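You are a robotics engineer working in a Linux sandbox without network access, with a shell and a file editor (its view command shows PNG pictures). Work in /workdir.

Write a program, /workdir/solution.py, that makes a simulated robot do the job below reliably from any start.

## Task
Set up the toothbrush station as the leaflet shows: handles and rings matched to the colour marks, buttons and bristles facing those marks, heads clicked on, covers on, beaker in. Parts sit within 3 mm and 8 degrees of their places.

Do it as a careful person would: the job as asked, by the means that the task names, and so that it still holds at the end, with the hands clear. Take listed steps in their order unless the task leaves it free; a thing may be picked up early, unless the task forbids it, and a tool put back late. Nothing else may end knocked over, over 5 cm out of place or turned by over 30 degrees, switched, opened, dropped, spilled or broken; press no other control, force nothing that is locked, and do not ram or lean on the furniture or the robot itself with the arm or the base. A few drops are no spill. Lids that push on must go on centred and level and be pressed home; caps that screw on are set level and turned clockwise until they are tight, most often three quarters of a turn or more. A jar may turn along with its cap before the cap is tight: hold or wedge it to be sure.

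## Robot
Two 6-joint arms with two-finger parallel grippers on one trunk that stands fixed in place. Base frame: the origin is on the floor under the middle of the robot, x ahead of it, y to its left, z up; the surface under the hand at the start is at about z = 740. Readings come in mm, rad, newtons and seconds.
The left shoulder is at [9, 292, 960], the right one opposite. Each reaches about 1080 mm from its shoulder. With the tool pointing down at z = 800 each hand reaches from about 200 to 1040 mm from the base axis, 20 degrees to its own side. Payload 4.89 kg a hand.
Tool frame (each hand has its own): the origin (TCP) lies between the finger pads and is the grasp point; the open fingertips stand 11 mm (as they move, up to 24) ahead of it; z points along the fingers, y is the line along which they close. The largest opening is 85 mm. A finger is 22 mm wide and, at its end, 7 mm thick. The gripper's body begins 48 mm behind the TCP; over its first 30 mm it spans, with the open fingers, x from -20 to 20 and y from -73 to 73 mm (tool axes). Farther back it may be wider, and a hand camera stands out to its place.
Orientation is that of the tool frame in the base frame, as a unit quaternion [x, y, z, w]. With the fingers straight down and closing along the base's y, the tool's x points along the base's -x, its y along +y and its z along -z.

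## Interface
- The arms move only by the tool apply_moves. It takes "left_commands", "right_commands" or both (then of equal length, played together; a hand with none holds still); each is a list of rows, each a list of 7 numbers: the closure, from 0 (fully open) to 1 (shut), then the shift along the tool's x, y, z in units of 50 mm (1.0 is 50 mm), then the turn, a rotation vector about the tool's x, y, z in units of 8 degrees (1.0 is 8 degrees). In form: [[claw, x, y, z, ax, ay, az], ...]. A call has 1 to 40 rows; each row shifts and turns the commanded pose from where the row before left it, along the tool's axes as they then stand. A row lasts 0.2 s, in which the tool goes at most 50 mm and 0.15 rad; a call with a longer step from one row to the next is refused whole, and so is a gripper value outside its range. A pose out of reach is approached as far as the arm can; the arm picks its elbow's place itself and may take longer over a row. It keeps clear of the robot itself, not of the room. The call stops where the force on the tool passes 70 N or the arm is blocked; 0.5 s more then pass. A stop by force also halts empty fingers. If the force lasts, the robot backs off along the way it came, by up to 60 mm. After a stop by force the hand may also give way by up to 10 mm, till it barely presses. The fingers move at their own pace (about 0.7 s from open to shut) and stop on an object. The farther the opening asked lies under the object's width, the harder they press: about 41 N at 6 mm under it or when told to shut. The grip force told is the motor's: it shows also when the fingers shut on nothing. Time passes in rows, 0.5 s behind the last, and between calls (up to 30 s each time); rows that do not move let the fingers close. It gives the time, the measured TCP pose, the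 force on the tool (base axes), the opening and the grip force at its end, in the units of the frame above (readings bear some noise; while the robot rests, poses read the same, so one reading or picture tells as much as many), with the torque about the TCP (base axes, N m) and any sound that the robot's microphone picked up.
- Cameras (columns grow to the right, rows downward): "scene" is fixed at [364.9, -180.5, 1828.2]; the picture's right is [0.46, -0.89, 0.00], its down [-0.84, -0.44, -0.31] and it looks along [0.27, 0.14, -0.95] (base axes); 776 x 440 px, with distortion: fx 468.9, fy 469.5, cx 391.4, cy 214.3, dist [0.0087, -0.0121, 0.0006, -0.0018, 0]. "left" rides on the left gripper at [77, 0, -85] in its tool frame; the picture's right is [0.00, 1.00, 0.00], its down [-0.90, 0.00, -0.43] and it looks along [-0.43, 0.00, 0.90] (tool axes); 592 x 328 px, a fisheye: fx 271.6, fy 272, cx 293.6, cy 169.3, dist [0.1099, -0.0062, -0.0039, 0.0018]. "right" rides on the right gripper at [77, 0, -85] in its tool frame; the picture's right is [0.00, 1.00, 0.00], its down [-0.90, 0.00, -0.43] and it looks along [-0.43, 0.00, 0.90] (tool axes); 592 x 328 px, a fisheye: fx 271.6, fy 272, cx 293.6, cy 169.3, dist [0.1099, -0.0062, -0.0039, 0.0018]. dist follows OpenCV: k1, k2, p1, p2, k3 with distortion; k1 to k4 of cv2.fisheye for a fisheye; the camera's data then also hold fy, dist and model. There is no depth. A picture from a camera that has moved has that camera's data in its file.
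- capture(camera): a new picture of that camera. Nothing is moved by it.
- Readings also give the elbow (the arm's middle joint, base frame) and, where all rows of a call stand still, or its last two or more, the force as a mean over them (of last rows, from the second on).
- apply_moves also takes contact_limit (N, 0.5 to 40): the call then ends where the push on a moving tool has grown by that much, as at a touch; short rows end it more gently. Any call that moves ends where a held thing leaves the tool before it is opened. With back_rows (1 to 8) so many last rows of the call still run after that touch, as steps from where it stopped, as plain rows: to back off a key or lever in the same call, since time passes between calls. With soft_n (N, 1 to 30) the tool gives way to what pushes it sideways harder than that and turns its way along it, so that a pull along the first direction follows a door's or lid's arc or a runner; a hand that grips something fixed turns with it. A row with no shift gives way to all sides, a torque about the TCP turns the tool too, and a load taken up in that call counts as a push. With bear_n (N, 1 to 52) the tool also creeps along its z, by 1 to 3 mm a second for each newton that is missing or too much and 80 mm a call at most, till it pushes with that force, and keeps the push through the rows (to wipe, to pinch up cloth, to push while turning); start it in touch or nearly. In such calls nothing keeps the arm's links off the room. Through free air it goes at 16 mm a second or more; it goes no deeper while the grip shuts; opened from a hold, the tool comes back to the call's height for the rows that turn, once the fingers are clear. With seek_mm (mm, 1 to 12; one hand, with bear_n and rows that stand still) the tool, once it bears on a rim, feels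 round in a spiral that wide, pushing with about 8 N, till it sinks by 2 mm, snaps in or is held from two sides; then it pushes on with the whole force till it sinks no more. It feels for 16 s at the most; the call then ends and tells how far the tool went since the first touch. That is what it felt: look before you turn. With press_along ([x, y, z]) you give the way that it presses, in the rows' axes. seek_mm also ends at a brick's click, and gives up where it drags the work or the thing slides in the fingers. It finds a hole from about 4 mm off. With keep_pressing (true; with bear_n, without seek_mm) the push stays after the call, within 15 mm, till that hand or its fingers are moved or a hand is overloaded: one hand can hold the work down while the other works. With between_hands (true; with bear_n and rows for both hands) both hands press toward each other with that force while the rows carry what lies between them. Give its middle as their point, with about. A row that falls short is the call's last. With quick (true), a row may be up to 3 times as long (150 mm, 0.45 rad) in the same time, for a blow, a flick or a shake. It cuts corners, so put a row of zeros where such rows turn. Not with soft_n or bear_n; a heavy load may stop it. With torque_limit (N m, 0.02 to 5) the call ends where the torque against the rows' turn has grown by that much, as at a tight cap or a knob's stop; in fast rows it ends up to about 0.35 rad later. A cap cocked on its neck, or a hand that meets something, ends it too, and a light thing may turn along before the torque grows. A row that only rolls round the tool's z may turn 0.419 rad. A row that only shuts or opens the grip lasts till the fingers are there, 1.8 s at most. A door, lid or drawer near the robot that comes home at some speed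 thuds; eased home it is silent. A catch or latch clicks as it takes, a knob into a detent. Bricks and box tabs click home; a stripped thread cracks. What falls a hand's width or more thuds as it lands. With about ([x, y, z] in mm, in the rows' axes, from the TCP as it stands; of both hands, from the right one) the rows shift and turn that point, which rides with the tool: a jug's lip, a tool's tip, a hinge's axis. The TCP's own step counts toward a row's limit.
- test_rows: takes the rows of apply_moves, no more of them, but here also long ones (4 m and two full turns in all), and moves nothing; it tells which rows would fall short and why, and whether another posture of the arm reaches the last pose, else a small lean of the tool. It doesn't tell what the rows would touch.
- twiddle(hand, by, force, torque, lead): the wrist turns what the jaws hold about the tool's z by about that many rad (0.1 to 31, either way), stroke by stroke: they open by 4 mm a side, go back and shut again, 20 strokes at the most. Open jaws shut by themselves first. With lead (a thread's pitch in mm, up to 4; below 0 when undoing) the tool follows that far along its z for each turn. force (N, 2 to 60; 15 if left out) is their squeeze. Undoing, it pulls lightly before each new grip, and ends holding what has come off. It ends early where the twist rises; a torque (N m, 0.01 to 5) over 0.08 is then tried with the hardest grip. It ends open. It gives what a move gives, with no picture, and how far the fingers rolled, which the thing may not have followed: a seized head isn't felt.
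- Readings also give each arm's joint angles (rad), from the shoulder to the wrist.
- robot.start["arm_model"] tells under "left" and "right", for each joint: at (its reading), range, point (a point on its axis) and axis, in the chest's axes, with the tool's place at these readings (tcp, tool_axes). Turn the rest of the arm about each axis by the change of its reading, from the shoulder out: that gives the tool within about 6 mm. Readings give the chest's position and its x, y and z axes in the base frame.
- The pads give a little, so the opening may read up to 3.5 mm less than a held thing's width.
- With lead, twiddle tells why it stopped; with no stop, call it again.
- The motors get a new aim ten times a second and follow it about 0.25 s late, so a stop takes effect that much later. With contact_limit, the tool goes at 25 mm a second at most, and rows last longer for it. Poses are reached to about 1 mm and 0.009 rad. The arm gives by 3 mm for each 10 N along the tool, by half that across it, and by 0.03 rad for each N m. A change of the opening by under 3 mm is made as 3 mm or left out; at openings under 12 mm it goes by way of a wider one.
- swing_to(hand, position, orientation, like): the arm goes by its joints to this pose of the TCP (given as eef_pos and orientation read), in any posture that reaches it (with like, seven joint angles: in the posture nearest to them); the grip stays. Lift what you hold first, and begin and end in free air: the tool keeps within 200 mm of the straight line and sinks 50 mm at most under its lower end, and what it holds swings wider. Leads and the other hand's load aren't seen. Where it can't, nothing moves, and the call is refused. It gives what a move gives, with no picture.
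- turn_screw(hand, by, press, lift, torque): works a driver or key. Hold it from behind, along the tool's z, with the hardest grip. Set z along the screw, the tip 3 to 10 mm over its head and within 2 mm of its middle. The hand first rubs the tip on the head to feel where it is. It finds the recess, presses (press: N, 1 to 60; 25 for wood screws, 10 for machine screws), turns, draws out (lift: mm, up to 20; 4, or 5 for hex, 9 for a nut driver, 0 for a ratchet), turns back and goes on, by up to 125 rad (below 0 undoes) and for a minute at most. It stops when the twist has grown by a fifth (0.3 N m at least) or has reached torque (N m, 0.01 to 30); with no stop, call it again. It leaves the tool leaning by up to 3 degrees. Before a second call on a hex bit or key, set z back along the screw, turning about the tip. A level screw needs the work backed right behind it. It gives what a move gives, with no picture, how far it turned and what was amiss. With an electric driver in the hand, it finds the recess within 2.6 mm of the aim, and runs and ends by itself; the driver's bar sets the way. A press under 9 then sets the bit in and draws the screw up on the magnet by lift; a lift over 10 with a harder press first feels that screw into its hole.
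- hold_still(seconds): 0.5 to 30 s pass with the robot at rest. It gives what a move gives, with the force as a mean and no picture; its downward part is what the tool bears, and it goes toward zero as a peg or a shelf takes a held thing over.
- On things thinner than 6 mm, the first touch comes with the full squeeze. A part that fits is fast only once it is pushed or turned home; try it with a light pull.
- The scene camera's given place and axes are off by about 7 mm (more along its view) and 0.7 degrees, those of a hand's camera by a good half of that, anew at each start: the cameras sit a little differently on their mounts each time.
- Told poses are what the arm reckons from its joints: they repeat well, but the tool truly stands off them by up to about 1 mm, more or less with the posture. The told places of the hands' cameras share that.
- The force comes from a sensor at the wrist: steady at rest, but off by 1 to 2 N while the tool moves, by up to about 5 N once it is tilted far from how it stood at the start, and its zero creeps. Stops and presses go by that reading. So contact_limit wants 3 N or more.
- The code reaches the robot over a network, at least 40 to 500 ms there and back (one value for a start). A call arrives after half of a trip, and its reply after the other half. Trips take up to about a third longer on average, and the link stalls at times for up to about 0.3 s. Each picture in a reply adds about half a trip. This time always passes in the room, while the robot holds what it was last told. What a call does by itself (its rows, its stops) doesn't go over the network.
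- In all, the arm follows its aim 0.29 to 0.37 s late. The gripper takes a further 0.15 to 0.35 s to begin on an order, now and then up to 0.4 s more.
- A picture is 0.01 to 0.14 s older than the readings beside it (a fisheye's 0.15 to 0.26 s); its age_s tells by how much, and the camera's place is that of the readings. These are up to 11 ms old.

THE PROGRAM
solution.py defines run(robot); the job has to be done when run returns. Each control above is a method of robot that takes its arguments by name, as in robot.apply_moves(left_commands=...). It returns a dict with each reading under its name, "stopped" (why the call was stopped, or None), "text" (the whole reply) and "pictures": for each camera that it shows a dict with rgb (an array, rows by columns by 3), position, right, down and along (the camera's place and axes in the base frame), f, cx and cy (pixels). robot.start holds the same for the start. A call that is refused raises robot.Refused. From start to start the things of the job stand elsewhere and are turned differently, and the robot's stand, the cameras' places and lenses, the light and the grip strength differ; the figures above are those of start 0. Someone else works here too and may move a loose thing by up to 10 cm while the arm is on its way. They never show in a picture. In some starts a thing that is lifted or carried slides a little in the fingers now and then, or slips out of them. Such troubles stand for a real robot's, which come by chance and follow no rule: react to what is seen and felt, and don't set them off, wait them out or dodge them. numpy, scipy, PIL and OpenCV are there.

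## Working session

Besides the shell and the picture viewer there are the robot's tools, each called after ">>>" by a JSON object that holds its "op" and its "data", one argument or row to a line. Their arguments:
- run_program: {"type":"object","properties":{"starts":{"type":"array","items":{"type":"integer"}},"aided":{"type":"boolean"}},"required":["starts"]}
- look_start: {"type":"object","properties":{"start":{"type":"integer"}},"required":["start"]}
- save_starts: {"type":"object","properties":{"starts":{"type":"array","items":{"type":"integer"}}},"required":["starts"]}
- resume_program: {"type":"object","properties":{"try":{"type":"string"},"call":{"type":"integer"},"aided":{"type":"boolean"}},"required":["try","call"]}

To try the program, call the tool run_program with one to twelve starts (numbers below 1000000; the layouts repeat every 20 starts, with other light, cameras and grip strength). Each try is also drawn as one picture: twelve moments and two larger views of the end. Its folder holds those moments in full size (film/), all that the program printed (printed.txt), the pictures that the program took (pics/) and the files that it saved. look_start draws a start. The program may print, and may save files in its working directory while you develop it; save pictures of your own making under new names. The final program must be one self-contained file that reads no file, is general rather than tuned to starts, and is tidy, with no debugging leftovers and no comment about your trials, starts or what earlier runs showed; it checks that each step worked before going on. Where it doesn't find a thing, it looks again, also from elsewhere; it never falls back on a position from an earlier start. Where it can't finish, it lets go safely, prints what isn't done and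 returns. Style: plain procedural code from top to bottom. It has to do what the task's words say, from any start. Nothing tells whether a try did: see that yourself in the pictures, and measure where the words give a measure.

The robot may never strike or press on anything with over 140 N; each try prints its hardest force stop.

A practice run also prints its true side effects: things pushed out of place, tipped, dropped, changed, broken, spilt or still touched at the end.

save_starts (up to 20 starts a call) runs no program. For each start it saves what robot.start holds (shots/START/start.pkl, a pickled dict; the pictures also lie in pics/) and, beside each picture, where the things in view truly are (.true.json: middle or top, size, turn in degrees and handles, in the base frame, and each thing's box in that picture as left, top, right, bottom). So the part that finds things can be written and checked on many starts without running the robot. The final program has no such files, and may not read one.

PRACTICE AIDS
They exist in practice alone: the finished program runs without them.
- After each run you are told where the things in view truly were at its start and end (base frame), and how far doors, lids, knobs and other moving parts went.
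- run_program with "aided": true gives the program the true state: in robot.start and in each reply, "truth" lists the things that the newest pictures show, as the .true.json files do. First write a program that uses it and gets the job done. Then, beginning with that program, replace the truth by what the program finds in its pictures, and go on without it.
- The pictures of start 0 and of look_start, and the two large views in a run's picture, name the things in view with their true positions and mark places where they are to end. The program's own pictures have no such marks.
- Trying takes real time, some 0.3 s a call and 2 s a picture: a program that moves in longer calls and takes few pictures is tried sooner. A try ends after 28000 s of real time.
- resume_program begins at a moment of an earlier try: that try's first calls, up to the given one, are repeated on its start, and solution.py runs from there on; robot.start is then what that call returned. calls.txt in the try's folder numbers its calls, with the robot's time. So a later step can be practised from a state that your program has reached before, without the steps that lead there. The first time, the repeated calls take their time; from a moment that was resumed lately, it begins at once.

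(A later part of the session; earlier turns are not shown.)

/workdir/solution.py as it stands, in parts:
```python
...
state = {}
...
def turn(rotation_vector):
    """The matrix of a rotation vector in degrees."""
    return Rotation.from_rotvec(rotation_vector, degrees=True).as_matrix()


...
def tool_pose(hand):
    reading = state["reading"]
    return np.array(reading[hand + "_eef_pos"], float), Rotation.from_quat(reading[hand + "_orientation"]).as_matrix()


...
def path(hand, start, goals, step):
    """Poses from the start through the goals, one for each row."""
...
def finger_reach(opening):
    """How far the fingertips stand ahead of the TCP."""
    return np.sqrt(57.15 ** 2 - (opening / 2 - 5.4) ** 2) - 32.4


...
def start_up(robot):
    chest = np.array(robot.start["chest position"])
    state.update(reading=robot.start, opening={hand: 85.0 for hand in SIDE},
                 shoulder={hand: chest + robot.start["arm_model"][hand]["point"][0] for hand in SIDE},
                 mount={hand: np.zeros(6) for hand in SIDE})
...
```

>>> {"op": "run_program", "data": {
  "starts": [0,2,3,4,5,6,8,9,10],
  "aided": true
}}

```text
start 0: the program ran to its end; ended at 72 s after 40 calls; force stops 0; side effects: none; picture: runs/009_start0/film.png
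truly, at the start (base frame, mm): charging base middle [552.0, -123.0, 757.0], turned -37.0 degrees; green brush handle middle [609.0, 42.0, 814.0], turned 41.0 degrees; green ring middle [526.0, 142.0, 744.0], turned -73.0 degrees; clear brush cover middle [760.0, -373.0, 782.0], turned -142.0 degrees; orange brush handle middle [695.0, 406.0, 814.0], turned -121.0 degrees; orange ring middle [606.0, 449.0, 744.0], turned 129.0 degrees; clear brush cover middle [729.0, -421.0, 782.0], turned -94.0 degrees; purple brush handle middle [538.0, 92.0, 814.0], turned -80.0 degrees; purple ring middle [666.0, 52.0, 744.0], turned -85.0 degrees; clear brush cover middle [750.0, -154.0, 782.0], turned -67.0 degrees; pink brush handle middle [842.0, -69.0, 814.0], turned -14.0 degrees; pink ring middle [767.0, 167.0, 744.0], turned 62.0 degrees; clear brush cover middle [823.0, -432.0, 782.0], turned 92.0 degrees; teal rinse beaker middle [751.0, -258.0, 781.0], turned 98.0 degrees; brush head middle [642.0, -307.0, 783.0], turned -69.0 degrees; brush head middle [638.0, -361.0, 783.0], turned -134.0 degrees
truly, at the end (base frame, mm): charging base middle [552.0, -123.0, 757.0], turned -37.0 degrees; green brush handle middle [609.0, 42.0, 814.0], turned 41.0 degrees; green ring middle [526.0, 142.0, 744.0], turned -73.0 degrees; clear brush cover middle [760.0, -373.0, 782.0], turned -142.0 degrees; orange brush handle middle [695.0, 406.0, 814.0], turned -121.0 degrees; orange ring middle [606.0, 449.0, 744.0], turned 129.0 degrees; clear brush cover middle [729.0, -421.0, 782.0], turned -94.0 degrees; purple brush handle middle [538.0, 92.0, 814.0], turned -80.0 degrees; purple ring middle [666.0, 52.0, 744.0], turned -85.0 degrees; clear brush cover middle [750.0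, -154.0, 782.0], turned -67.0 degrees; pink brush handle middle [842.0, -69.0, 814.0], turned -14.0 degrees; pink ring middle [767.0, 167.0, 744.0], turned 62.0 degrees; clear brush cover middle [823.0, -432.0, 782.0], turned 92.0 degrees; teal rinse beaker middle [751.0, -258.0, 781.0], turned 98.0 degrees; brush head middle [642.0, -307.0, 783.0], turned -69.0 degrees; brush head middle [638.0, -361.0, 783.0], turned -134.0 degrees

start 2: the program ran to its end; ended at 73 s after 40 calls; force stops 0; side effects: none; picture: runs/009_start2/film.png
truly, at the start (base frame, mm): charging base middle [638.0, 85.0, 757.0], turned -93.0 degrees; green brush handle middle [812.0, 173.0, 814.0], turned 68.0 degrees; green ring middle [437.0, 445.0, 744.0], turned 146.0 degrees; clear brush cover middle [673.0, -106.0, 782.0], turned -107.0 degrees; orange brush handle middle [813.0, 294.0, 814.0], turned 72.0 degrees; orange ring middle [730.0, 22.0, 744.0], turned 17.0 degrees; clear brush cover middle [730.0, -159.0, 782.0], turned 106.0 degrees; purple brush handle middle [539.0, 176.0, 814.0], turned -145.0 degrees; purple ring middle [500.0, 118.0, 744.0], turned 10.0 degrees; clear brush cover middle [791.0, -250.0, 782.0], turned -163.0 degrees; pink brush handle middle [744.0, 115.0, 814.0], turned 138.0 degrees; pink ring middle [747.0, 228.0, 744.0], turned -117.0 degrees; clear brush cover middle [527.0, -281.0, 782.0], turned 37.0 degrees; teal rinse beaker middle [495.0, -14.0, 781.0], turned 4.0 degrees; brush head middle [627.0, -197.0, 783.0], turned -58.0 degrees; brush head middle [634.0, -250.0, 783.0], turned -123.0 degrees
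truly, at the end (base frame, mm): charging base middle [638.0, 85.0, 757.0], turned -93.0 degrees; green brush handle middle [812.0, 173.0, 814.0], turned 68.0 degrees; green ring middle [437.0, 445.0, 744.0], turned 146.0 degrees; clear brush cover middle [673.0, -106.0, 782.0], turned -107.0 degrees; orange brush handle middle [813.0, 294.0, 814.0], turned 72.0 degrees; orange ring middle [730.0, 22.0, 744.0], turned 17.0 degrees; clear brush cover middle [730.0, -159.0, 782.0], turned 106.0 degrees; purple brush handle middle [539.0, 176.0, 814.0], turned -145.0 degrees; purple ring middle [500.0, 118.0, 744.0], turned 10.0 degrees; clear brush cover middle [791.0, -250.0, 782.0], turned -163.0 degrees; pink brush handle middle [744.0, 115.0, 814.0], turned 138.0 degrees; pink ring middle [747.0, 228.0, 744.0], turned -117.0 degrees; clear brush cover middle [527.0, -281.0, 782.0], turned 37.0 degrees; teal rinse beaker middle [495.0, -14.0, 781.0], turned 4.0 degrees; brush head middle [627.0, -197.0, 783.0], turned -58.0 degrees; brush head middle [634.0, -250.0, 783.0], turned -123.0 degrees

start 3: the program ran to its end; ended at 80 s after 40 calls; force stops 0; side effects: none; picture: runs/009_start3/film.png
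truly, at the start (base frame, mm): charging base middle [560.0, 65.0, 757.0], turned -74.0 degrees; green brush handle middle [641.0, 312.0, 814.0], turned -118.0 degrees; green ring middle [739.0, 17.0, 744.0], turned 32.0 degrees; clear brush cover middle [513.0, -234.0, 782.0], turned -99.0 degrees; orange brush handle middle [830.0, 226.0, 814.0], turned 113.0 degrees; orange ring middle [949.0, 319.0, 744.0], turned 108.0 degrees; clear brush cover middle [762.0, -179.0, 782.0], turned -59.0 degrees; purple brush handle middle [541.0, 261.0, 814.0], turned 4.0 degrees; purple ring middle [704.0, 205.0, 744.0], turned -9.0 degrees; clear brush cover middle [800.0, -348.0, 782.0], turned 79.0 degrees; pink brush handle middle [804.0, 522.0, 814.0], turned 105.0 degrees; pink ring middle [815.0, 405.0, 744.0], turned 0.0 degrees; clear brush cover middle [812.0, -197.0, 782.0], turned -7.0 degrees; teal rinse beaker middle [773.0, -73.0, 781.0], turned -60.0 degrees; brush head middle [664.0, -139.0, 783.0], turned -62.0 degrees; brush head middle [666.0, -193.0, 783.0], turned -127.0 degrees
truly, at the end (base frame, mm): charging base middle [560.0, 65.0, 757.0], turned -74.0 degrees; green brush handle middle [641.0, 312.0, 814.0], turned -118.0 degrees; green ring middle [739.0, 17.0, 744.0], turned 32.0 degrees; clear brush cover middle [513.0, -234.0, 782.0], turned -99.0 degrees; orange brush handle middle [830.0, 226.0, 814.0], turned 113.0 degrees; orange ring middle [949.0, 319.0, 744.0], turned 108.0 degrees; clear brush cover middle [762.0, -179.0, 782.0], turned -59.0 degrees; purple brush handle middle [541.0, 261.0, 814.0], turned 4.0 degrees; purple ring middle [704.0, 205.0, 744.0], turned -9.0 degrees; clear brush cover middle [800.0, -348.0,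 782.0], turned 79.0 degrees; pink brush handle middle [804.0, 522.0, 814.0], turned 105.0 degrees; pink ring middle [815.0, 405.0, 744.0], turned 0.0 degrees; clear brush cover middle [812.0, -197.0, 782.0], turned -7.0 degrees; teal rinse beaker middle [773.0, -73.0, 781.0], turned -60.0 degrees; brush head middle [664.0, -139.0, 783.0], turned -62.0 degrees; brush head middle [666.0, -193.0, 783.0], turned -127.0 degrees

start 4: the program ran to its end; ended at 71 s after 40 calls; force stops 0; side effects: none; picture: runs/009_start4/film.png
truly, at the start (base frame, mm): charging base middle [543.0, 5.0, 757.0], turned -87.0 degrees; green brush handle middle [522.0, 493.0, 814.0], turned -136.0 degrees; green ring middle [601.0, 507.0, 744.0], turned 17.0 degrees; clear brush cover middle [770.0, -293.0, 782.0], turned 1.0 degrees; orange brush handle middle [686.0, 127.0, 814.0], turned -137.0 degrees; orange ring middle [464.0, 458.0, 744.0], turned -90.0 degrees; clear brush cover middle [695.0, -51.0, 782.0], turned -127.0 degrees; purple brush handle middle [700.0, 43.0, 814.0], turned -139.0 degrees; purple ring middle [705.0, 195.0, 744.0], turned -8.0 degrees; clear brush cover middle [750.0, -155.0, 782.0], turned -77.0 degrees; pink brush handle middle [527.0, 347.0, 814.0], turned 118.0 degrees; pink ring middle [631.0, 65.0, 744.0], turned 151.0 degrees; clear brush cover middle [410.0, -447.0, 782.0], turned -8.0 degrees; teal rinse beaker middle [767.0, -50.0, 781.0], turned 77.0 degrees; brush head middle [610.0, -247.0, 783.0], turned -84.0 degrees; brush head middle [592.0, -299.0, 783.0], turned -149.0 degrees
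truly, at the end (base frame, mm): charging base middle [543.0, 5.0, 757.0], turned -87.0 degrees; green brush handle middle [522.0, 493.0, 814.0], turned -136.0 degrees; green ring middle [601.0, 507.0, 744.0], turned 17.0 degrees; clear brush cover middle [770.0, -293.0, 782.0], turned 1.0 degrees; orange brush handle middle [686.0, 127.0, 814.0], turned -137.0 degrees; orange ring middle [464.0, 458.0, 744.0], turned -90.0 degrees; clear brush cover middle [695.0, -51.0, 782.0], turned -127.0 degrees; purple brush handle middle [700.0, 43.0, 814.0], turned -139.0 degrees; clear brush cover middle [750.0, -155.0, 782.0], turned -77.0 degrees; pink brush handle middle [527.0, 347.0, 814.0], turned 118.0 degrees; pink ring middle [631.0, 65.0, 744.0], turned 151.0 degrees; clear brush cover middle [410.0, -447.0, 782.0], turned -8.0 degrees; teal rinse beaker middle [767.0, -50.0, 781.0], turned 77.0 degrees; brush head middle [610.0, -247.0, 783.0], turned -84.0 degrees; brush head middle [592.0, -299.0, 783.0], turned -149.0 degrees; brush head middle [575.0, -351.0, 783.0], turned -109.0 degrees

start 5: the program ran to its end; ended at 86 s after 40 calls; force stops 0; side effects: none; picture: runs/009_start5/film.png
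truly, at the start (base frame, mm): charging base middle [492.0, 25.0, 757.0], turned 90.0 degrees; green brush handle middle [630.0, 137.0, 814.0], turned 20.0 degrees; green ring middle [768.0, 79.0, 744.0], turned -135.0 degrees; clear brush cover middle [795.0, -241.0, 782.0], turned 1.0 degrees; orange brush handle middle [812.0, 245.0, 814.0], turned 55.0 degrees; orange ring middle [541.0, 355.0, 744.0], turned -19.0 degrees; clear brush cover middle [522.0, -413.0, 782.0], turned -109.0 degrees; purple brush handle middle [698.0, 56.0, 814.0], turned 38.0 degrees; purple ring middle [536.0, 289.0, 744.0], turned 54.0 degrees; clear brush cover middle [475.0, -213.0, 782.0], turned 85.0 degrees; pink brush handle middle [742.0, 415.0, 814.0], turned -78.0 degrees; pink ring middle [583.0, -24.0, 744.0], turned -159.0 degrees; clear brush cover middle [335.0, -159.0, 782.0], turned 93.0 degrees; teal rinse beaker middle [782.0, -121.0, 781.0], turned -41.0 degrees; brush head middle [585.0, -186.0, 783.0], turned -74.0 degrees; brush head middle [576.0, -239.0, 783.0], turned -139.0 degrees
truly, at the end (base frame, mm): charging base middle [492.0, 25.0, 757.0], turned 90.0 degrees; green brush handle middle [630.0, 137.0, 814.0], turned 20.0 degrees; green ring middle [768.0, 79.0, 744.0], turned -135.0 degrees; clear brush cover middle [795.0, -241.0, 782.0], turned 1.0 degrees; orange brush handle middle [812.0, 245.0, 814.0], turned 55.0 degrees; orange ring middle [541.0, 355.0, 744.0], turned -19.0 degrees; clear brush cover middle [522.0, -413.0, 782.0], turned -109.0 degrees; purple brush handle middle [698.0, 56.0, 814.0], turned 38.0 degrees; purple ring middle [536.0, 289.0, 744.0], turned 54.0 degrees; clear brush cover middle [475.0, -213.0, 782.0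], turned 85.0 degrees; pink brush handle middle [742.0, 415.0, 814.0], turned -78.0 degrees; pink ring middle [583.0, -24.0, 744.0], turned -159.0 degrees; clear brush cover middle [335.0, -159.0, 782.0], turned 93.0 degrees; teal rinse beaker middle [782.0, -121.0, 781.0], turned -41.0 degrees; brush head middle [585.0, -186.0, 783.0], turned -74.0 degrees; brush head middle [576.0, -239.0, 783.0], turned -139.0 degrees

start 6: the program ran to its end; ended at 83 s after 40 calls; force stops 0; side effects: none; picture: runs/009_start6/film.png
truly, at the start (base frame, mm): charging base middle [606.0, -14.0, 757.0], turned -141.0 degrees; green brush handle middle [797.0, 37.0, 814.0], turned -119.0 degrees; green ring middle [889.0, 241.0, 744.0], turned 121.0 degrees; clear brush cover middle [865.0, 7.0, 782.0], turned 157.0 degrees; orange brush handle middle [834.0, 304.0, 814.0], turned -131.0 degrees; orange ring middle [920.0, 288.0, 744.0], turned -52.0 degrees; clear brush cover middle [795.0, -46.0, 782.0], turned 127.0 degrees; purple brush handle middle [704.0, 358.0, 814.0], turned -150.0 degrees; purple ring middle [602.0, 156.0, 744.0], turned 74.0 degrees; clear brush cover middle [617.0, -208.0, 782.0], turned 139.0 degrees; pink brush handle middle [802.0, 109.0, 814.0], turned 3.0 degrees; pink ring middle [895.0, 93.0, 744.0], turned 139.0 degrees; clear brush cover middle [946.0, -298.0, 782.0], turned 85.0 degrees; teal rinse beaker middle [912.0, -220.0, 781.0], turned -9.0 degrees; brush head middle [687.0, -244.0, 783.0], turned -62.0 degrees; brush head middle [690.0, -298.0, 783.0], turned -127.0 degrees
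truly, at the end (base frame, mm): charging base middle [606.0, -14.0, 757.0], turned -141.0 degrees; green brush handle middle [797.0, 37.0, 814.0], turned -119.0 degrees; green ring middle [889.0, 241.0, 744.0], turned 121.0 degrees; clear brush cover middle [865.0, 7.0, 782.0], turned 157.0 degrees; orange brush handle middle [834.0, 304.0, 814.0], turned -131.0 degrees; orange ring middle [920.0, 288.0, 744.0], turned -52.0 degrees; clear brush cover middle [795.0, -46.0, 782.0], turned 127.0 degrees; purple brush handle middle [704.0, 358.0, 814.0], turned -150.0 degrees; purple ring middle [602.0, 156.0, 744.0], turned 74.0 degrees; clear brush cover middle [617.0, -208.0, 782.0], turned 139.0 degrees; pink brush handle middle [802.0, 109.0, 814.0], turned 3.0 degrees; pink ring middle [895.0, 93.0, 744.0], turned 139.0 degrees; clear brush cover middle [946.0, -298.0, 782.0], turned 85.0 degrees; teal rinse beaker middle [912.0, -220.0, 781.0], turned -9.0 degrees; brush head middle [687.0, -244.0, 783.0], turned -62.0 degrees; brush head middle [690.0, -298.0, 783.0], turned -127.0 degrees

start 8: the program ran to its end; ended at 74 s after 40 calls; force stops 0; side effects: none; picture: runs/009_start8/film.png
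truly, at the start (base frame, mm): charging base middle [557.0, -14.0, 757.0], turned 123.0 degrees; green brush handle middle [529.0, 199.0, 814.0], turned 122.0 degrees; green ring middle [592.0, 227.0, 744.0], turned -22.0 degrees; clear brush cover middle [788.0, -84.0, 782.0], turned -27.0 degrees; orange brush handle middle [413.0, 327.0, 814.0], turned 26.0 degrees; orange ring middle [572.0, 339.0, 744.0], turned -88.0 degrees; clear brush cover middle [733.0, -76.0, 782.0], turned 83.0 degrees; purple brush handle middle [819.0, 79.0, 814.0], turned -46.0 degrees; purple ring middle [516.0, 376.0, 744.0], turned -64.0 degrees; clear brush cover middle [799.0, -316.0, 782.0], turned -107.0 degrees; pink brush handle middle [870.0, 318.0, 814.0], turned -134.0 degrees; pink ring middle [418.0, 217.0, 744.0], turned 1.0 degrees; clear brush cover middle [613.0, -476.0, 782.0], turned 75.0 degrees; teal rinse beaker middle [804.0, -201.0, 781.0], turned -19.0 degrees; brush head middle [688.0, -240.0, 783.0], turned -103.0 degrees; brush head middle [654.0, -283.0, 783.0], turned -168.0 degrees
truly, at the end (base frame, mm): charging base middle [557.0, -14.0, 757.0], turned 123.0 degrees; green brush handle middle [529.0, 199.0, 814.0], turned 122.0 degrees; green ring middle [592.0, 227.0, 744.0], turned -22.0 degrees; clear brush cover middle [788.0, -84.0, 782.0], turned -27.0 degrees; orange brush handle middle [413.0, 327.0, 814.0], turned 26.0 degrees; orange ring middle [572.0, 339.0, 744.0], turned -88.0 degrees; clear brush cover middle [733.0, -76.0, 782.0], turned 83.0 degrees; purple brush handle middle [819.0, 79.0, 814.0], turned -46.0 degrees; purple ring middle [516.0, 376.0, 744.0], turned -64.0 degrees; clear brush cover middle [799.0, -316.0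, 782.0], turned -107.0 degrees; pink brush handle middle [870.0, 318.0, 814.0], turned -134.0 degrees; pink ring middle [418.0, 217.0, 744.0], turned 1.0 degrees; clear brush cover middle [613.0, -476.0, 782.0], turned 75.0 degrees; teal rinse beaker middle [804.0, -201.0, 781.0], turned -19.0 degrees; brush head middle [688.0, -240.0, 783.0], turned -103.0 degrees; brush head middle [654.0, -283.0, 783.0], turned -168.0 degrees

start 9: the program ran to its end; ended at 76 s after 40 calls; force stops 0; side effects: none; picture: runs/009_start9/film.png
truly, at the start (base frame, mm): charging base middle [466.0, 30.0, 757.0], turned -93.0 degrees; green brush handle middle [739.0, 82.0, 814.0], turned 61.0 degrees; green ring middle [823.0, 462.0, 744.0], turned 179.0 degrees; clear brush cover middle [469.0, -181.0, 782.0], turned 126.0 degrees; orange brush handle middle [646.0, 220.0, 814.0], turned 162.0 degrees; orange ring middle [581.0, 224.0, 744.0], turned 38.0 degrees; clear brush cover middle [688.0, -81.0, 782.0], turned 120.0 degrees; purple brush handle middle [834.0, 96.0, 814.0], turned 122.0 degrees; purple ring middle [519.0, 374.0, 744.0], turned -109.0 degrees; clear brush cover middle [800.0, -128.0, 782.0], turned -138.0 degrees; pink brush handle middle [624.0, 111.0, 814.0], turned 62.0 degrees; pink ring middle [531.0, 240.0, 744.0], turned -75.0 degrees; clear brush cover middle [400.0, -249.0, 782.0], turned -126.0 degrees; teal rinse beaker middle [789.0, -369.0, 781.0], turned 157.0 degrees; brush head middle [622.0, -31.0, 783.0], turned -75.0 degrees; brush head middle [612.0, -85.0, 783.0], turned -140.0 degrees
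truly, at the end (base frame, mm): charging base middle [466.0, 30.0, 757.0], turned -93.0 degrees; green brush handle middle [739.0, 82.0, 814.0], turned 61.0 degrees; green ring middle [823.0, 462.0, 744.0], turned 179.0 degrees; clear brush cover middle [469.0, -181.0, 782.0], turned 126.0 degrees; orange brush handle middle [646.0, 220.0, 814.0], turned 162.0 degrees; orange ring middle [581.0, 224.0, 744.0], turned 38.0 degrees; clear brush cover middle [688.0, -81.0, 782.0], turned 120.0 degrees; purple brush handle middle [834.0, 96.0, 814.0], turned 122.0 degrees; purple ring middle [519.0, 374.0, 744.0], turned -109.0 degrees; clear brush cover middle [800.0, -128.0, 782.0], turned -138.0 degrees; pink brush handle middle [624.0, 111.0, 814.0], turned 62.0 degrees; pink ring middle [531.0, 240.0, 744.0], turned -75.0 degrees; clear brush cover middle [400.0, -249.0, 782.0], turned -126.0 degrees; teal rinse beaker middle [789.0, -369.0, 781.0], turned 157.0 degrees; brush head middle [622.0, -31.0, 783.0], turned -75.0 degrees; brush head middle [612.0, -85.0, 783.0], turned -140.0 degrees

start 10: the program ran to its end; ended at 77 s after 40 calls; force stops 0; side effects: none; picture: runs/009_start10/film.png
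truly, at the start (base frame, mm): charging base middle [513.0, -67.0, 757.0], turned 165.0 degrees; green brush handle middle [739.0, 468.0, 814.0], turned -98.0 degrees; green ring middle [519.0, 466.0, 744.0], turned 118.0 degrees; clear brush cover middle [715.0, -206.0, 782.0], turned -2.0 degrees; orange brush handle middle [847.0, 362.0, 814.0], turned -137.0 degrees; orange ring middle [720.0, -70.0, 744.0], turned 12.0 degrees; clear brush cover middle [765.0, -139.0, 782.0], turned 31.0 degrees; purple brush handle middle [710.0, -12.0, 814.0], turned -153.0 degrees; purple ring middle [581.0, 230.0, 744.0], turned 36.0 degrees; clear brush cover middle [749.0, -385.0, 782.0], turned -137.0 degrees; pink brush handle middle [775.0, 302.0, 814.0], turned -128.0 degrees; pink ring middle [430.0, 377.0, 744.0], turned 124.0 degrees; clear brush cover middle [559.0, -226.0, 782.0], turned 134.0 degrees; teal rinse beaker middle [604.0, 90.0, 781.0], turned 167.0 degrees; brush head middle [637.0, -226.0, 783.0], turned -64.0 degrees; brush head middle [638.0, -280.0, 783.0], turned -129.0 degrees
truly, at the end (base frame, mm): charging base middle [513.0, -67.0, 757.0], turned 165.0 degrees; green brush handle middle [739.0, 468.0, 814.0], turned -98.0 degrees; green ring middle [519.0, 466.0, 744.0], turned 118.0 degrees; clear brush cover middle [715.0, -206.0, 782.0], turned -2.0 degrees; orange brush handle middle [847.0, 362.0, 814.0], turned -137.0 degrees; orange ring middle [720.0, -70.0, 744.0], turned 12.0 degrees; clear brush cover middle [765.0, -139.0, 782.0], turned 31.0 degrees; purple brush handle middle [710.0, -12.0, 814.0], turned -153.0 degrees; purple ring middle [581.0, 230.0, 744.0], turned 36.0 degrees; clear brush cover middle [749.0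, -385.0, 782.0], turned -137.0 degrees; pink brush handle middle [775.0, 302.0, 814.0], turned -128.0 degrees; pink ring middle [430.0, 377.0, 744.0], turned 124.0 degrees; clear brush cover middle [559.0, -226.0, 782.0], turned 134.0 degrees; teal rinse beaker middle [604.0, 90.0, 781.0], turned 167.0 degrees; brush head middle [637.0, -226.0, 783.0], turned -64.0 degrees; brush head middle [638.0, -280.0, 783.0], turned -129.0 degrees
```

>>> {"op": "run_program", "data": {
  "starts": [11,12,13,14,15,16,17,18,19],
  "aided": true
}}

```text
start 11: the program ran to its end; ended at 73 s after 40 calls; force stops 0; side effects: none; picture: runs/010_start11/film.png
truly, at the start (base frame, mm): charging base middle [747.0, 171.0, 757.0], turned 8.0 degrees; green brush handle middle [654.0, 531.0, 814.0], turned 90.0 degrees; green ring middle [543.0, 473.0, 744.0], turned 161.0 degrees; clear brush cover middle [775.0, 65.0, 782.0], turned 94.0 degrees; orange brush handle middle [814.0, 469.0, 814.0], turned -168.0 degrees; orange ring middle [543.0, 250.0, 744.0], turned 109.0 degrees; clear brush cover middle [885.0, -125.0, 782.0], turned -162.0 degrees; purple brush handle middle [732.0, 7.0, 814.0], turned 31.0 degrees; purple ring middle [916.0, 324.0, 744.0], turned -173.0 degrees; clear brush cover middle [766.0, -155.0, 782.0], turned 56.0 degrees; pink brush handle middle [519.0, 414.0, 814.0], turned -125.0 degrees; pink ring middle [647.0, 13.0, 744.0], turned -175.0 degrees; clear brush cover middle [685.0, -137.0, 782.0], turned 91.0 degrees; teal rinse beaker middle [572.0, 9.0, 781.0], turned -36.0 degrees; brush head middle [645.0, -192.0, 783.0], turned -69.0 degrees; brush head middle [642.0, -246.0, 783.0], turned -134.0 degrees
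truly, at the end (base frame, mm): charging base middle [747.0, 171.0, 757.0], turned 8.0 degrees; green brush handle middle [654.0, 531.0, 814.0], turned 90.0 degrees; green ring middle [543.0, 473.0, 744.0], turned 161.0 degrees; clear brush cover middle [775.0, 65.0, 782.0], turned 94.0 degrees; orange brush handle middle [814.0, 469.0, 814.0], turned -168.0 degrees; orange ring middle [543.0, 250.0, 744.0], turned 109.0 degrees; clear brush cover middle [885.0, -125.0, 782.0], turned -162.0 degrees; purple brush handle middle [732.0, 7.0, 814.0], turned 31.0 degrees; purple ring middle [916.0, 324.0, 744.0], turned -173.0 degrees; clear brush cover middle [766.0, -155.0, 782.0], turned 56.0 degrees; pink brush handle middle [519.0, 414.0, 814.0], turned -125.0 degrees; pink ring middle [647.0, 13.0, 744.0], turned -175.0 degrees; clear brush cover middle [685.0, -137.0, 782.0], turned 91.0 degrees; teal rinse beaker middle [572.0, 9.0, 781.0], turned -36.0 degrees; brush head middle [645.0, -192.0, 783.0], turned -69.0 degrees; brush head middle [642.0, -246.0, 783.0], turned -134.0 degrees

start 12: the program ran to its end; ended at 94 s after 40 calls; force stops 0; side effects: none; picture: runs/010_start12/film.png
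truly, at the start (base frame, mm): charging base middle [573.0, -36.0, 757.0], turned -91.0 degrees; green brush handle middle [762.0, 19.0, 814.0], turned 171.0 degrees; green ring middle [501.0, 180.0, 744.0], turned 2.0 degrees; clear brush cover middle [366.0, -87.0, 782.0], turned 152.0 degrees; orange brush handle middle [549.0, 266.0, 814.0], turned -168.0 degrees; orange ring middle [594.0, 462.0, 744.0], turned 2.0 degrees; clear brush cover middle [540.0, -230.0, 782.0], turned 155.0 degrees; purple brush handle middle [442.0, 404.0, 814.0], turned 41.0 degrees; purple ring middle [746.0, 122.0, 744.0], turned -170.0 degrees; clear brush cover middle [483.0, -105.0, 782.0], turned 65.0 degrees; pink brush handle middle [436.0, 156.0, 814.0], turned 178.0 degrees; pink ring middle [667.0, 56.0, 744.0], turned -49.0 degrees; clear brush cover middle [698.0, -148.0, 782.0], turned -167.0 degrees; teal rinse beaker middle [762.0, -296.0, 781.0], turned 30.0 degrees; brush head middle [528.0, -299.0, 783.0], turned -50.0 degrees; brush head middle [542.0, -351.0, 783.0], turned -115.0 degrees
truly, at the end (base frame, mm): charging base middle [573.0, -36.0, 757.0], turned -91.0 degrees; green brush handle middle [762.0, 19.0, 814.0], turned 171.0 degrees; green ring middle [501.0, 180.0, 744.0], turned 2.0 degrees; clear brush cover middle [366.0, -87.0, 782.0], turned 152.0 degrees; orange brush handle middle [549.0, 266.0, 814.0], turned -168.0 degrees; orange ring middle [594.0, 462.0, 744.0], turned 2.0 degrees; clear brush cover middle [540.0, -230.0, 782.0], turned 155.0 degrees; purple brush handle middle [442.0, 404.0, 814.0], turned 41.0 degrees; purple ring middle [746.0, 122.0, 744.0], turned -170.0 degrees; clear brush cover middle [483.0, -105.0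, 782.0], turned 65.0 degrees; pink brush handle middle [436.0, 156.0, 814.0], turned 178.0 degrees; pink ring middle [667.0, 56.0, 744.0], turned -49.0 degrees; clear brush cover middle [698.0, -148.0, 782.0], turned -167.0 degrees; teal rinse beaker middle [762.0, -296.0, 781.0], turned 30.0 degrees; brush head middle [528.0, -299.0, 783.0], turned -50.0 degrees; brush head middle [542.0, -351.0, 783.0], turned -115.0 degrees

start 13: the program ran to its end; ended at 72 s after 40 calls; force stops 0; side effects: none; picture: runs/010_start13/film.png
truly, at the start (base frame, mm): charging base middle [688.0, -39.0, 757.0], turned -90.0 degrees; green brush handle middle [713.0, 339.0, 814.0], turned 18.0 degrees; green ring middle [553.0, 56.0, 744.0], turned -27.0 degrees; clear brush cover middle [781.0, -73.0, 782.0], turned -160.0 degrees; orange brush handle middle [498.0, 176.0, 814.0], turned -161.0 degrees; orange ring middle [844.0, 94.0, 744.0], turned 37.0 degrees; clear brush cover middle [908.0, -331.0, 782.0], turned 152.0 degrees; purple brush handle middle [781.0, 18.0, 814.0], turned 63.0 degrees; purple ring middle [837.0, 8.0, 744.0], turned 8.0 degrees; clear brush cover middle [923.0, -382.0, 782.0], turned -116.0 degrees; pink brush handle middle [484.0, -36.0, 814.0], turned -58.0 degrees; pink ring middle [770.0, -155.0, 744.0], turned -104.0 degrees; clear brush cover middle [694.0, -239.0, 782.0], turned 164.0 degrees; teal rinse beaker middle [828.0, -261.0, 781.0], turned -3.0 degrees; brush head middle [551.0, -121.0, 783.0], turned -65.0 degrees; brush head middle [551.0, -175.0, 783.0], turned -130.0 degrees
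truly, at the end (base frame, mm): charging base middle [688.0, -39.0, 757.0], turned -90.0 degrees; green brush handle middle [713.0, 339.0, 814.0], turned 18.0 degrees; green ring middle [553.0, 56.0, 744.0], turned -27.0 degrees; clear brush cover middle [781.0, -73.0, 782.0], turned -160.0 degrees; orange brush handle middle [498.0, 176.0, 814.0], turned -161.0 degrees; orange ring middle [844.0, 94.0, 744.0], turned 37.0 degrees; clear brush cover middle [908.0, -331.0, 782.0], turned 152.0 degrees; purple brush handle middle [781.0, 18.0, 814.0], turned 63.0 degrees; purple ring middle [837.0, 8.0, 744.0], turned 8.0 degrees; clear brush cover middle [923.0, -382.0, 782.0], turned -116.0 degrees; pink brush handle middle [484.0, -36.0, 814.0], turned -58.0 degrees; pink ring middle [770.0, -155.0, 744.0], turned -104.0 degrees; clear brush cover middle [694.0, -239.0, 782.0], turned 164.0 degrees; teal rinse beaker middle [828.0, -261.0, 781.0], turned -3.0 degrees; brush head middle [551.0, -121.0, 783.0], turned -65.0 degrees; brush head middle [551.0, -175.0, 783.0], turned -130.0 degrees

start 14: the program ran to its end; ended at 74 s after 40 calls; force stops 0; side effects: none; picture: runs/010_start14/film.png
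truly, at the start (base frame, mm): charging base middle [574.0, 48.0, 757.0], turned -160.0 degrees; green brush handle middle [807.0, 267.0, 814.0], turned 116.0 degrees; green ring middle [399.0, 224.0, 744.0], turned -148.0 degrees; clear brush cover middle [563.0, -198.0, 782.0], turned -137.0 degrees; orange brush handle middle [439.0, 289.0, 814.0], turned 175.0 degrees; orange ring middle [600.0, 347.0, 744.0], turned -73.0 degrees; clear brush cover middle [536.0, -324.0, 782.0], turned -74.0 degrees; purple brush handle middle [549.0, 423.0, 814.0], turned -39.0 degrees; purple ring middle [633.0, 517.0, 744.0], turned 164.0 degrees; clear brush cover middle [768.0, -87.0, 782.0], turned -133.0 degrees; pink brush handle middle [792.0, 368.0, 814.0], turned -31.0 degrees; pink ring middle [517.0, 194.0, 744.0], turned 42.0 degrees; clear brush cover middle [857.0, -162.0, 782.0], turned -84.0 degrees; teal rinse beaker middle [670.0, -119.0, 781.0], turned 17.0 degrees; brush head middle [671.0, -210.0, 783.0], turned -66.0 degrees; brush head middle [670.0, -264.0, 783.0], turned -131.0 degrees
truly, at the end (base frame, mm): charging base middle [574.0, 48.0, 757.0], turned -160.0 degrees; green brush handle middle [807.0, 267.0, 814.0], turned 116.0 degrees; green ring middle [399.0, 224.0, 744.0], turned -148.0 degrees; clear brush cover middle [563.0, -198.0, 782.0], turned -137.0 degrees; orange brush handle middle [439.0, 289.0, 814.0], turned 175.0 degrees; orange ring middle [600.0, 347.0, 744.0], turned -73.0 degrees; clear brush cover middle [536.0, -324.0, 782.0], turned -74.0 degrees; purple brush handle middle [549.0, 423.0, 814.0], turned -39.0 degrees; purple ring middle [633.0, 517.0, 744.0], turned 164.0 degrees; clear brush cover middle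 [768.0, -87.0, 782.0], turned -133.0 degrees; pink brush handle middle [792.0, 368.0, 814.0], turned -31.0 degrees; pink ring middle [517.0, 194.0, 744.0], turned 42.0 degrees; clear brush cover middle [857.0, -162.0, 782.0], turned -84.0 degrees; teal rinse beaker middle [670.0, -119.0, 781.0], turned 17.0 degrees; brush head middle [671.0, -210.0, 783.0], turned -66.0 degrees; brush head middle [670.0, -264.0, 783.0], turned -131.0 degrees

start 15: the program ran to its end; ended at 76 s after 40 calls; force stops 0; side effects: none; picture: runs/010_start15/film.png
truly, at the start (base frame, mm): charging base middle [611.0, -60.0, 757.0], turned -176.0 degrees; green brush handle middle [789.0, 46.0, 814.0], turned -23.0 degrees; green ring middle [367.0, 181.0, 744.0], turned 53.0 degrees; clear brush cover middle [772.0, -463.0, 782.0], turned 65.0 degrees; orange brush handle middle [646.0, 122.0, 814.0], turned -31.0 degrees; orange ring middle [626.0, 53.0, 744.0], turned -15.0 degrees; clear brush cover middle [774.0, -296.0, 782.0], turned 163.0 degrees; purple brush handle middle [472.0, 193.0, 814.0], turned 4.0 degrees; purple ring middle [793.0, 283.0, 744.0], turned 138.0 degrees; clear brush cover middle [565.0, -155.0, 782.0], turned -129.0 degrees; pink brush handle middle [773.0, 152.0, 814.0], turned 65.0 degrees; pink ring middle [715.0, 73.0, 744.0], turned -30.0 degrees; clear brush cover middle [690.0, -498.0, 782.0], turned -112.0 degrees; teal rinse beaker middle [743.0, -188.0, 781.0], turned 112.0 degrees; brush head middle [561.0, -223.0, 783.0], turned -58.0 degrees; brush head middle [567.0, -277.0, 783.0], turned -123.0 degrees
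truly, at the end (base frame, mm): charging base middle [611.0, -60.0, 757.0], turned -176.0 degrees; green brush handle middle [789.0, 46.0, 814.0], turned -23.0 degrees; green ring middle [367.0, 181.0, 744.0], turned 53.0 degrees; clear brush cover middle [772.0, -463.0, 782.0], turned 65.0 degrees; orange brush handle middle [646.0, 122.0, 814.0], turned -31.0 degrees; orange ring middle [626.0, 53.0, 744.0], turned -15.0 degrees; clear brush cover middle [774.0, -296.0, 782.0], turned 163.0 degrees; purple brush handle middle [472.0, 193.0, 814.0], turned 4.0 degrees; purple ring middle [793.0, 283.0, 744.0], turned 138.0 degrees; clear brush cover middle [565.0, -155.0, 782.0], turned -129.0 degrees; pink brush handle middle [773.0, 152.0, 814.0], turned 65.0 degrees; pink ring middle [715.0, 73.0, 744.0], turned -30.0 degrees; clear brush cover middle [690.0, -498.0, 782.0], turned -112.0 degrees; teal rinse beaker middle [743.0, -188.0, 781.0], turned 112.0 degrees; brush head middle [561.0, -223.0, 783.0], turned -58.0 degrees; brush head middle [567.0, -277.0, 783.0], turned -123.0 degrees

start 16: the program ran to its end; ended at 79 s after 40 calls; force stops 0; side effects: none; picture: runs/010_start16/film.png
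truly, at the start (base frame, mm): charging base middle [442.0, 141.0, 757.0], turned 96.0 degrees; green brush handle middle [739.0, 109.0, 814.0], turned 1.0 degrees; green ring middle [793.0, 322.0, 744.0], turned 63.0 degrees; clear brush cover middle [345.0, -221.0, 782.0], turned 53.0 degrees; orange brush handle middle [707.0, 372.0, 814.0], turned -174.0 degrees; orange ring middle [731.0, 223.0, 744.0], turned -166.0 degrees; clear brush cover middle [670.0, 56.0, 782.0], turned -132.0 degrees; purple brush handle middle [572.0, 188.0, 814.0], turned -155.0 degrees; purple ring middle [594.0, 83.0, 744.0], turned 137.0 degrees; clear brush cover middle [488.0, -87.0, 782.0], turned 82.0 degrees; pink brush handle middle [559.0, 341.0, 814.0], turned -17.0 degrees; pink ring middle [464.0, 363.0, 744.0], turned 14.0 degrees; clear brush cover middle [471.0, -388.0, 782.0], turned 148.0 degrees; teal rinse beaker middle [671.0, -138.0, 781.0], turned 74.0 degrees; brush head middle [538.0, -158.0, 783.0], turned -71.0 degrees; brush head middle [533.0, -212.0, 783.0], turned -136.0 degrees
truly, at the end (base frame, mm): charging base middle [442.0, 141.0, 757.0], turned 96.0 degrees; green brush handle middle [739.0, 109.0, 814.0], turned 1.0 degrees; green ring middle [793.0, 322.0, 744.0], turned 63.0 degrees; clear brush cover middle [345.0, -221.0, 782.0], turned 53.0 degrees; orange brush handle middle [707.0, 372.0, 814.0], turned -174.0 degrees; orange ring middle [731.0, 223.0, 744.0], turned -166.0 degrees; clear brush cover middle [670.0, 56.0, 782.0], turned -132.0 degrees; purple brush handle middle [572.0, 188.0, 814.0], turned -155.0 degrees; purple ring middle [594.0, 83.0, 744.0], turned 137.0 degrees; clear brush cover middle [488.0, -87.0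, 782.0], turned 82.0 degrees; pink brush handle middle [559.0, 341.0, 814.0], turned -17.0 degrees; pink ring middle [464.0, 363.0, 744.0], turned 14.0 degrees; clear brush cover middle [471.0, -388.0, 782.0], turned 148.0 degrees; teal rinse beaker middle [671.0, -138.0, 781.0], turned 74.0 degrees; brush head middle [538.0, -158.0, 783.0], turned -71.0 degrees; brush head middle [533.0, -212.0, 783.0], turned -136.0 degrees

start 17: the program ran to its end; ended at 85 s after 40 calls; force stops 0; side effects: none; picture: runs/010_start17/film.png
truly, at the start (base frame, mm): charging base middle [708.0, -49.0, 757.0], turned -84.0 degrees; green brush handle middle [601.0, 392.0, 814.0], turned -47.0 degrees; green ring middle [828.0, 357.0, 744.0], turned 165.0 degrees; clear brush cover middle [818.0, -264.0, 782.0], turned -168.0 degrees; orange brush handle middle [868.0, 207.0, 814.0], turned 47.0 degrees; orange ring middle [844.0, -50.0, 744.0], turned -42.0 degrees; clear brush cover middle [611.0, -160.0, 782.0], turned -153.0 degrees; purple brush handle middle [601.0, 243.0, 814.0], turned -16.0 degrees; purple ring middle [885.0, 312.0, 744.0], turned -35.0 degrees; clear brush cover middle [814.0, -139.0, 782.0], turned 121.0 degrees; pink brush handle middle [858.0, 57.0, 814.0], turned -30.0 degrees; pink ring middle [654.0, 216.0, 744.0], turned -126.0 degrees; clear brush cover middle [706.0, -347.0, 782.0], turned -121.0 degrees; teal rinse beaker middle [546.0, -18.0, 781.0], turned 102.0 degrees; brush head middle [579.0, -265.0, 783.0], turned -85.0 degrees; brush head middle [560.0, -316.0, 783.0], turned -150.0 degrees
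truly, at the end (base frame, mm): charging base middle [708.0, -49.0, 757.0], turned -84.0 degrees; green brush handle middle [601.0, 392.0, 814.0], turned -47.0 degrees; green ring middle [828.0, 357.0, 744.0], turned 165.0 degrees; clear brush cover middle [818.0, -264.0, 782.0], turned -168.0 degrees; orange brush handle middle [868.0, 207.0, 814.0], turned 47.0 degrees; orange ring middle [844.0, -50.0, 744.0], turned -42.0 degrees; clear brush cover middle [611.0, -160.0, 782.0], turned -153.0 degrees; purple brush handle middle [601.0, 243.0, 814.0], turned -16.0 degrees; purple ring middle [885.0, 312.0, 744.0], turned -35.0 degrees; clear brush cover middle [814.0, -139.0, 782.0], turned 121.0 degrees; pink brush handle middle [858.0, 57.0, 814.0], turned -30.0 degrees; pink ring middle [654.0, 216.0, 744.0], turned -126.0 degrees; clear brush cover middle [706.0, -347.0, 782.0], turned -121.0 degrees; teal rinse beaker middle [546.0, -18.0, 781.0], turned 102.0 degrees; brush head middle [579.0, -265.0, 783.0], turned -85.0 degrees; brush head middle [560.0, -316.0, 783.0], turned -150.0 degrees

start 18: the program ran to its end; ended at 72 s after 40 calls; force stops 0; side effects: none; picture: runs/010_start18/film.png
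truly, at the start (base frame, mm): charging base middle [439.0, 6.0, 757.0], turned 153.0 degrees; green brush handle middle [460.0, 367.0, 814.0], turned 112.0 degrees; green ring middle [554.0, 187.0, 744.0], turned 100.0 degrees; clear brush cover middle [839.0, -280.0, 782.0], turned -60.0 degrees; orange brush handle middle [390.0, 247.0, 814.0], turned 42.0 degrees; orange ring middle [761.0, 377.0, 744.0], turned 104.0 degrees; clear brush cover middle [736.0, -232.0, 782.0], turned -169.0 degrees; purple brush handle middle [531.0, 250.0, 814.0], turned 109.0 degrees; purple ring middle [430.0, 452.0, 744.0], turned 10.0 degrees; clear brush cover middle [450.0, -172.0, 782.0], turned 10.0 degrees; pink brush handle middle [453.0, 241.0, 814.0], turned -170.0 degrees; pink ring middle [684.0, 17.0, 744.0], turned 169.0 degrees; clear brush cover middle [667.0, -131.0, 782.0], turned -107.0 degrees; teal rinse beaker middle [667.0, -52.0, 781.0], turned 70.0 degrees; brush head middle [529.0, -159.0, 783.0], turned -64.0 degrees; brush head middle [530.0, -213.0, 783.0], turned -129.0 degrees
truly, at the end (base frame, mm): charging base middle [439.0, 6.0, 757.0], turned 153.0 degrees; green brush handle middle [460.0, 367.0, 814.0], turned 112.0 degrees; green ring middle [554.0, 187.0, 744.0], turned 100.0 degrees; clear brush cover middle [839.0, -280.0, 782.0], turned -60.0 degrees; orange brush handle middle [390.0, 247.0, 814.0], turned 42.0 degrees; orange ring middle [761.0, 377.0, 744.0], turned 104.0 degrees; clear brush cover middle [736.0, -232.0, 782.0], turned -169.0 degrees; purple brush handle middle [531.0, 250.0, 814.0], turned 109.0 degrees; purple ring middle [430.0, 452.0, 744.0], turned 10.0 degrees; clear brush cover middle [450.0, -172.0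, 782.0], turned 10.0 degrees; pink brush handle middle [453.0, 241.0, 814.0], turned -170.0 degrees; pink ring middle [684.0, 17.0, 744.0], turned 169.0 degrees; clear brush cover middle [667.0, -131.0, 782.0], turned -107.0 degrees; teal rinse beaker middle [667.0, -52.0, 781.0], turned 70.0 degrees; brush head middle [529.0, -159.0, 783.0], turned -64.0 degrees; brush head middle [530.0, -213.0, 783.0], turned -129.0 degrees

start 19: the program ran to its end; ended at 73 s after 40 calls; force stops 0; side effects: none; picture: runs/010_start19/film.png
truly, at the start (base frame, mm): charging base middle [547.0, 93.0, 757.0], turned -1.0 degrees; green brush handle middle [616.0, 286.0, 814.0], turned 6.0 degrees; green ring middle [543.0, 229.0, 744.0], turned 122.0 degrees; clear brush cover middle [814.0, -269.0, 782.0], turned 82.0 degrees; orange brush handle middle [713.0, 262.0, 814.0], turned 120.0 degrees; orange ring middle [621.0, 542.0, 744.0], turned 88.0 degrees; clear brush cover middle [850.0, -164.0, 782.0], turned -68.0 degrees; purple brush handle middle [749.0, 188.0, 814.0], turned 25.0 degrees; purple ring middle [845.0, 405.0, 744.0], turned 88.0 degrees; clear brush cover middle [698.0, -3.0, 782.0], turned -29.0 degrees; pink brush handle middle [626.0, 395.0, 814.0], turned 48.0 degrees; pink ring middle [660.0, 184.0, 744.0], turned -119.0 degrees; clear brush cover middle [667.0, -77.0, 782.0], turned 163.0 degrees; teal rinse beaker middle [795.0, 1.0, 781.0], turned 145.0 degrees; brush head middle [715.0, -143.0, 783.0], turned -75.0 degrees; brush head middle [706.0, -197.0, 783.0], turned -140.0 degrees
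truly, at the end (base frame, mm): charging base middle [547.0, 93.0, 757.0], turned -1.0 degrees; green brush handle middle [616.0, 286.0, 814.0], turned 6.0 degrees; green ring middle [543.0, 229.0, 744.0], turned 122.0 degrees; clear brush cover middle [814.0, -269.0, 782.0], turned 82.0 degrees; orange brush handle middle [713.0, 262.0, 814.0], turned 120.0 degrees; orange ring middle [621.0, 542.0, 744.0], turned 88.0 degrees; clear brush cover middle [850.0, -164.0, 782.0], turned -68.0 degrees; purple brush handle middle [749.0, 188.0, 814.0], turned 25.0 degrees; purple ring middle [845.0, 405.0, 744.0], turned 88.0 degrees; clear brush cover middle [698.0, -3.0, 782.0], turned -29.0 degrees; pink brush handle middle [626.0, 395.0, 814.0], turned 48.0 degrees; pink ring middle [660.0, 184.0, 744.0], turned -119.0 degrees; clear brush cover middle [667.0, -77.0, 782.0], turned 163.0 degrees; teal rinse beaker middle [795.0, 1.0, 781.0], turned 145.0 degrees; brush head middle [715.0, -143.0, 783.0], turned -75.0 degrees; brush head middle [706.0, -197.0, 783.0], turned -140.0 degrees
```

```bash
cd /workdir; ls runs; grep -h "stop: [^N]" runs/0{08,09,10}_*/out.txt | cut -c1-250
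```

```text
002_start1
003_start0
004_start0
005_start0
006_start0
007_start0
008_start1
008_start7
009_start0
009_start10
009_start2
009_start3
009_start4
009_start5
009_start6
009_start8
009_start9
010_start11
010_start12
010_start13
010_start14
010_start15
010_start16
010_start17
010_start18
010_start19
```

```bash
cd /workdir; cat > dev/p2_camera.py <<'E'


# ---------------------------------------------------------------- pictures

def look(robot, hand):
    """A view: a picture of the hand's camera with all that is needed to measure in it."""
    picture = robot.capture(camera=hand)["pictures"][hand]
    return make_view(hand, picture, tool_pose(hand), state["reading"][hand + "_gripper_width"])


def make_view(hand, picture, tool, opening):
    told_axes = Rotation.from_matrix(np.array([picture["right"], picture["down"], picture["along"]]).T).as_matrix()
    view = {"hand": hand, "tool": tool, "opening": opening, "rgb": picture["rgb"].astype(np.float32),
            "told": (np.array(picture["position"], float), told_axes), "dist": np.array(picture["dist"], float),
            "focal": np.array([picture["f"], picture["fy"]]), "middle": np.array([picture["cx"], picture["cy"]])}
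    return mounted(view)


def shifted(view, mount):
    """The view with its camera shifted (mm) and turned (degrees) from where it is told to be."""
    place, axes = view["told"]
    return dict(view, place=place + axes @ mount[:3], axes=axes @ turn(mount[3:]))


def mounted(view):
    """The view with the measured mount of its camera, and with a mask of what the fingers leave free."""
    view = shifted(view, state["mount"][view["hand"]])
    free = np.ones(view["rgb"].shape[:2], np.uint8)
    place, axes = view["tool"]
    for points in finger_blocks(view["opening"]):
        cv2.fillConvexPoly(free, cv2.convexHull(project(view, place + points @ axes.T).round().astype(np.int32)), 0)
    return dict(view, free=cv2.erode(free, np.ones((3, 3), np.uint8)).astype(np.float32))


def finger_blocks(opening):
    """The corners of convex blocks that make up both fingers, in the tool frame."""
    y, z = opening / 2, finger_reach(opening)
    blocks = [(11, [(y, z), (y + 7.5, z), (y + 12, z - 14), (y + 22, z - 40), (y, z - 40)]),
              (19.5, [(y + 1, z - 42), (y + 5, z - 37), (y + 12, z - 37), (y + 28, z - 42), (y + 34, z - 52),
                      (62, -48), (62, -75), (6, -75)])]
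    return [np.array([(x, side * b, c) for x in (-half, half) for b, c in corners]) for half, corners in blocks for side in (-1, 1)]


def project(view, points):
    """Pixels of points in the base frame, through the fisheye."""
    q = (points - view["place"]) @ view["axes"]
    radius = np.hypot(q[..., 0], q[..., 1]) + 1e-9
    angle = np.arctan2(radius, q[..., 2])
    bent = angle * np.polyval([*view["dist"][::-1], 1], angle ** 2)
    return q[..., :2] * (bent / radius)[..., None] * view["focal"] + view["middle"]


def sample(image, pixels):
    """The image's values at the pixels; 0 outside it."""
    flat = pixels.reshape(-1, 2).astype(np.float32)
    rows = np.resize(flat, (len(flat) // 1000 + 1, 1000, 2))
    values = cv2.remap(image, rows, None, cv2.INTER_LINEAR)
    return values.reshape(-1, *image.shape[2:])[:len(flat)].reshape(*pixels.shape[:-1], *image.shape[2:])
E
cat > dev/build.py <<'E'
import sys,glob
def source(extra=()):
    return ''.join(open(f).read() for f in sorted(glob.glob('/workdir/dev/p[0-9]_*.py'))+list(extra))
if __name__=='__main__':
    open('/workdir/solution.py','w').write(source(sys.argv[1:]))
E
cat > dev/off.py <<'E'
# offline helpers
import sys,glob,pickle,json,time
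sys.path.insert(0,'/workdir/dev')
import build
exec(compile(build.source(),'/workdir/tmp/built.py','exec')); open('/workdir/tmp/built.py','w').write(build.source())
np.set_printoptions(precision=2,suppress=True,linewidth=200)
def reset():
    class R: start=pickle.load(open('/workdir/shots/0/start.pkl','rb'))
    start_up(R)
reset()
def survey_log(s): return pickle.load(open(glob.glob(f'/workdir/runs/0[01][089]_start{s}/log.pkl')[0],'rb'))
def view_of(l): return make_view(l['hand'],l['pic'],l['tool'],l['width'])
def truth_of(log):
    T={}
    for l in log:
        for t in l['truth'] or []: T[(t['name'],tuple(t['centre']))]=t
    return list(T.values())
def save(ims,cols,name='m',scale=1):
    ims=[cv2.resize(np.clip(i,0,255).astype(np.uint8),None,fx=scale,fy=scale,interpolation=cv2.INTER_AREA if scale<1 else cv2.INTER_CUBIC) for i in ims]
    ims=[np.dstack([i]*3) if i.ndim==2 else i for i in ims]
    h=max(i.shape[0] for i in ims); w=max(i.shape[1] for i in ims)
    ims=[np.pad(i,((0,h-i.shape[0]+2),(0,w-i.shape[1]+2),(0,0))) for i in ims]
    while len(ims)%cols: ims.append(np.zeros_like(ims[0]))
    cv2.imwrite(f'/workdir/tmp/{name}.png',np.vstack([np.hstack(ims[i:i+cols]) for i in range(0,len(ims),cols)])[...,::-1])
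E
cat > tmp/a.py <<'E'
exec(open('/workdir/dev/off.py').read())
state['mount']=pickle.load(open('dev/cal_start0.pkl','rb'))
L6=pickle.load(open('runs/006_start0/log.pkl','rb')); L7=pickle.load(open('runs/007_start0/log.pkl','rb'))
ims=[]
for l in (L6[0],L6[-3],L7[3],L7[4],L7[-3],L7[-4]):
    v=view_of(l); im=255*(v['rgb']/255)**0.55
    e=cv2.morphologyEx(v['free'],cv2.MORPH_GRADIENT,np.ones((2,2)))>0; im[e]=(255,255,0); ims.append(im[150:])
save(ims,2,scale=1.5)
E
python3 tmp/a.py
```

```text
(no output)
```

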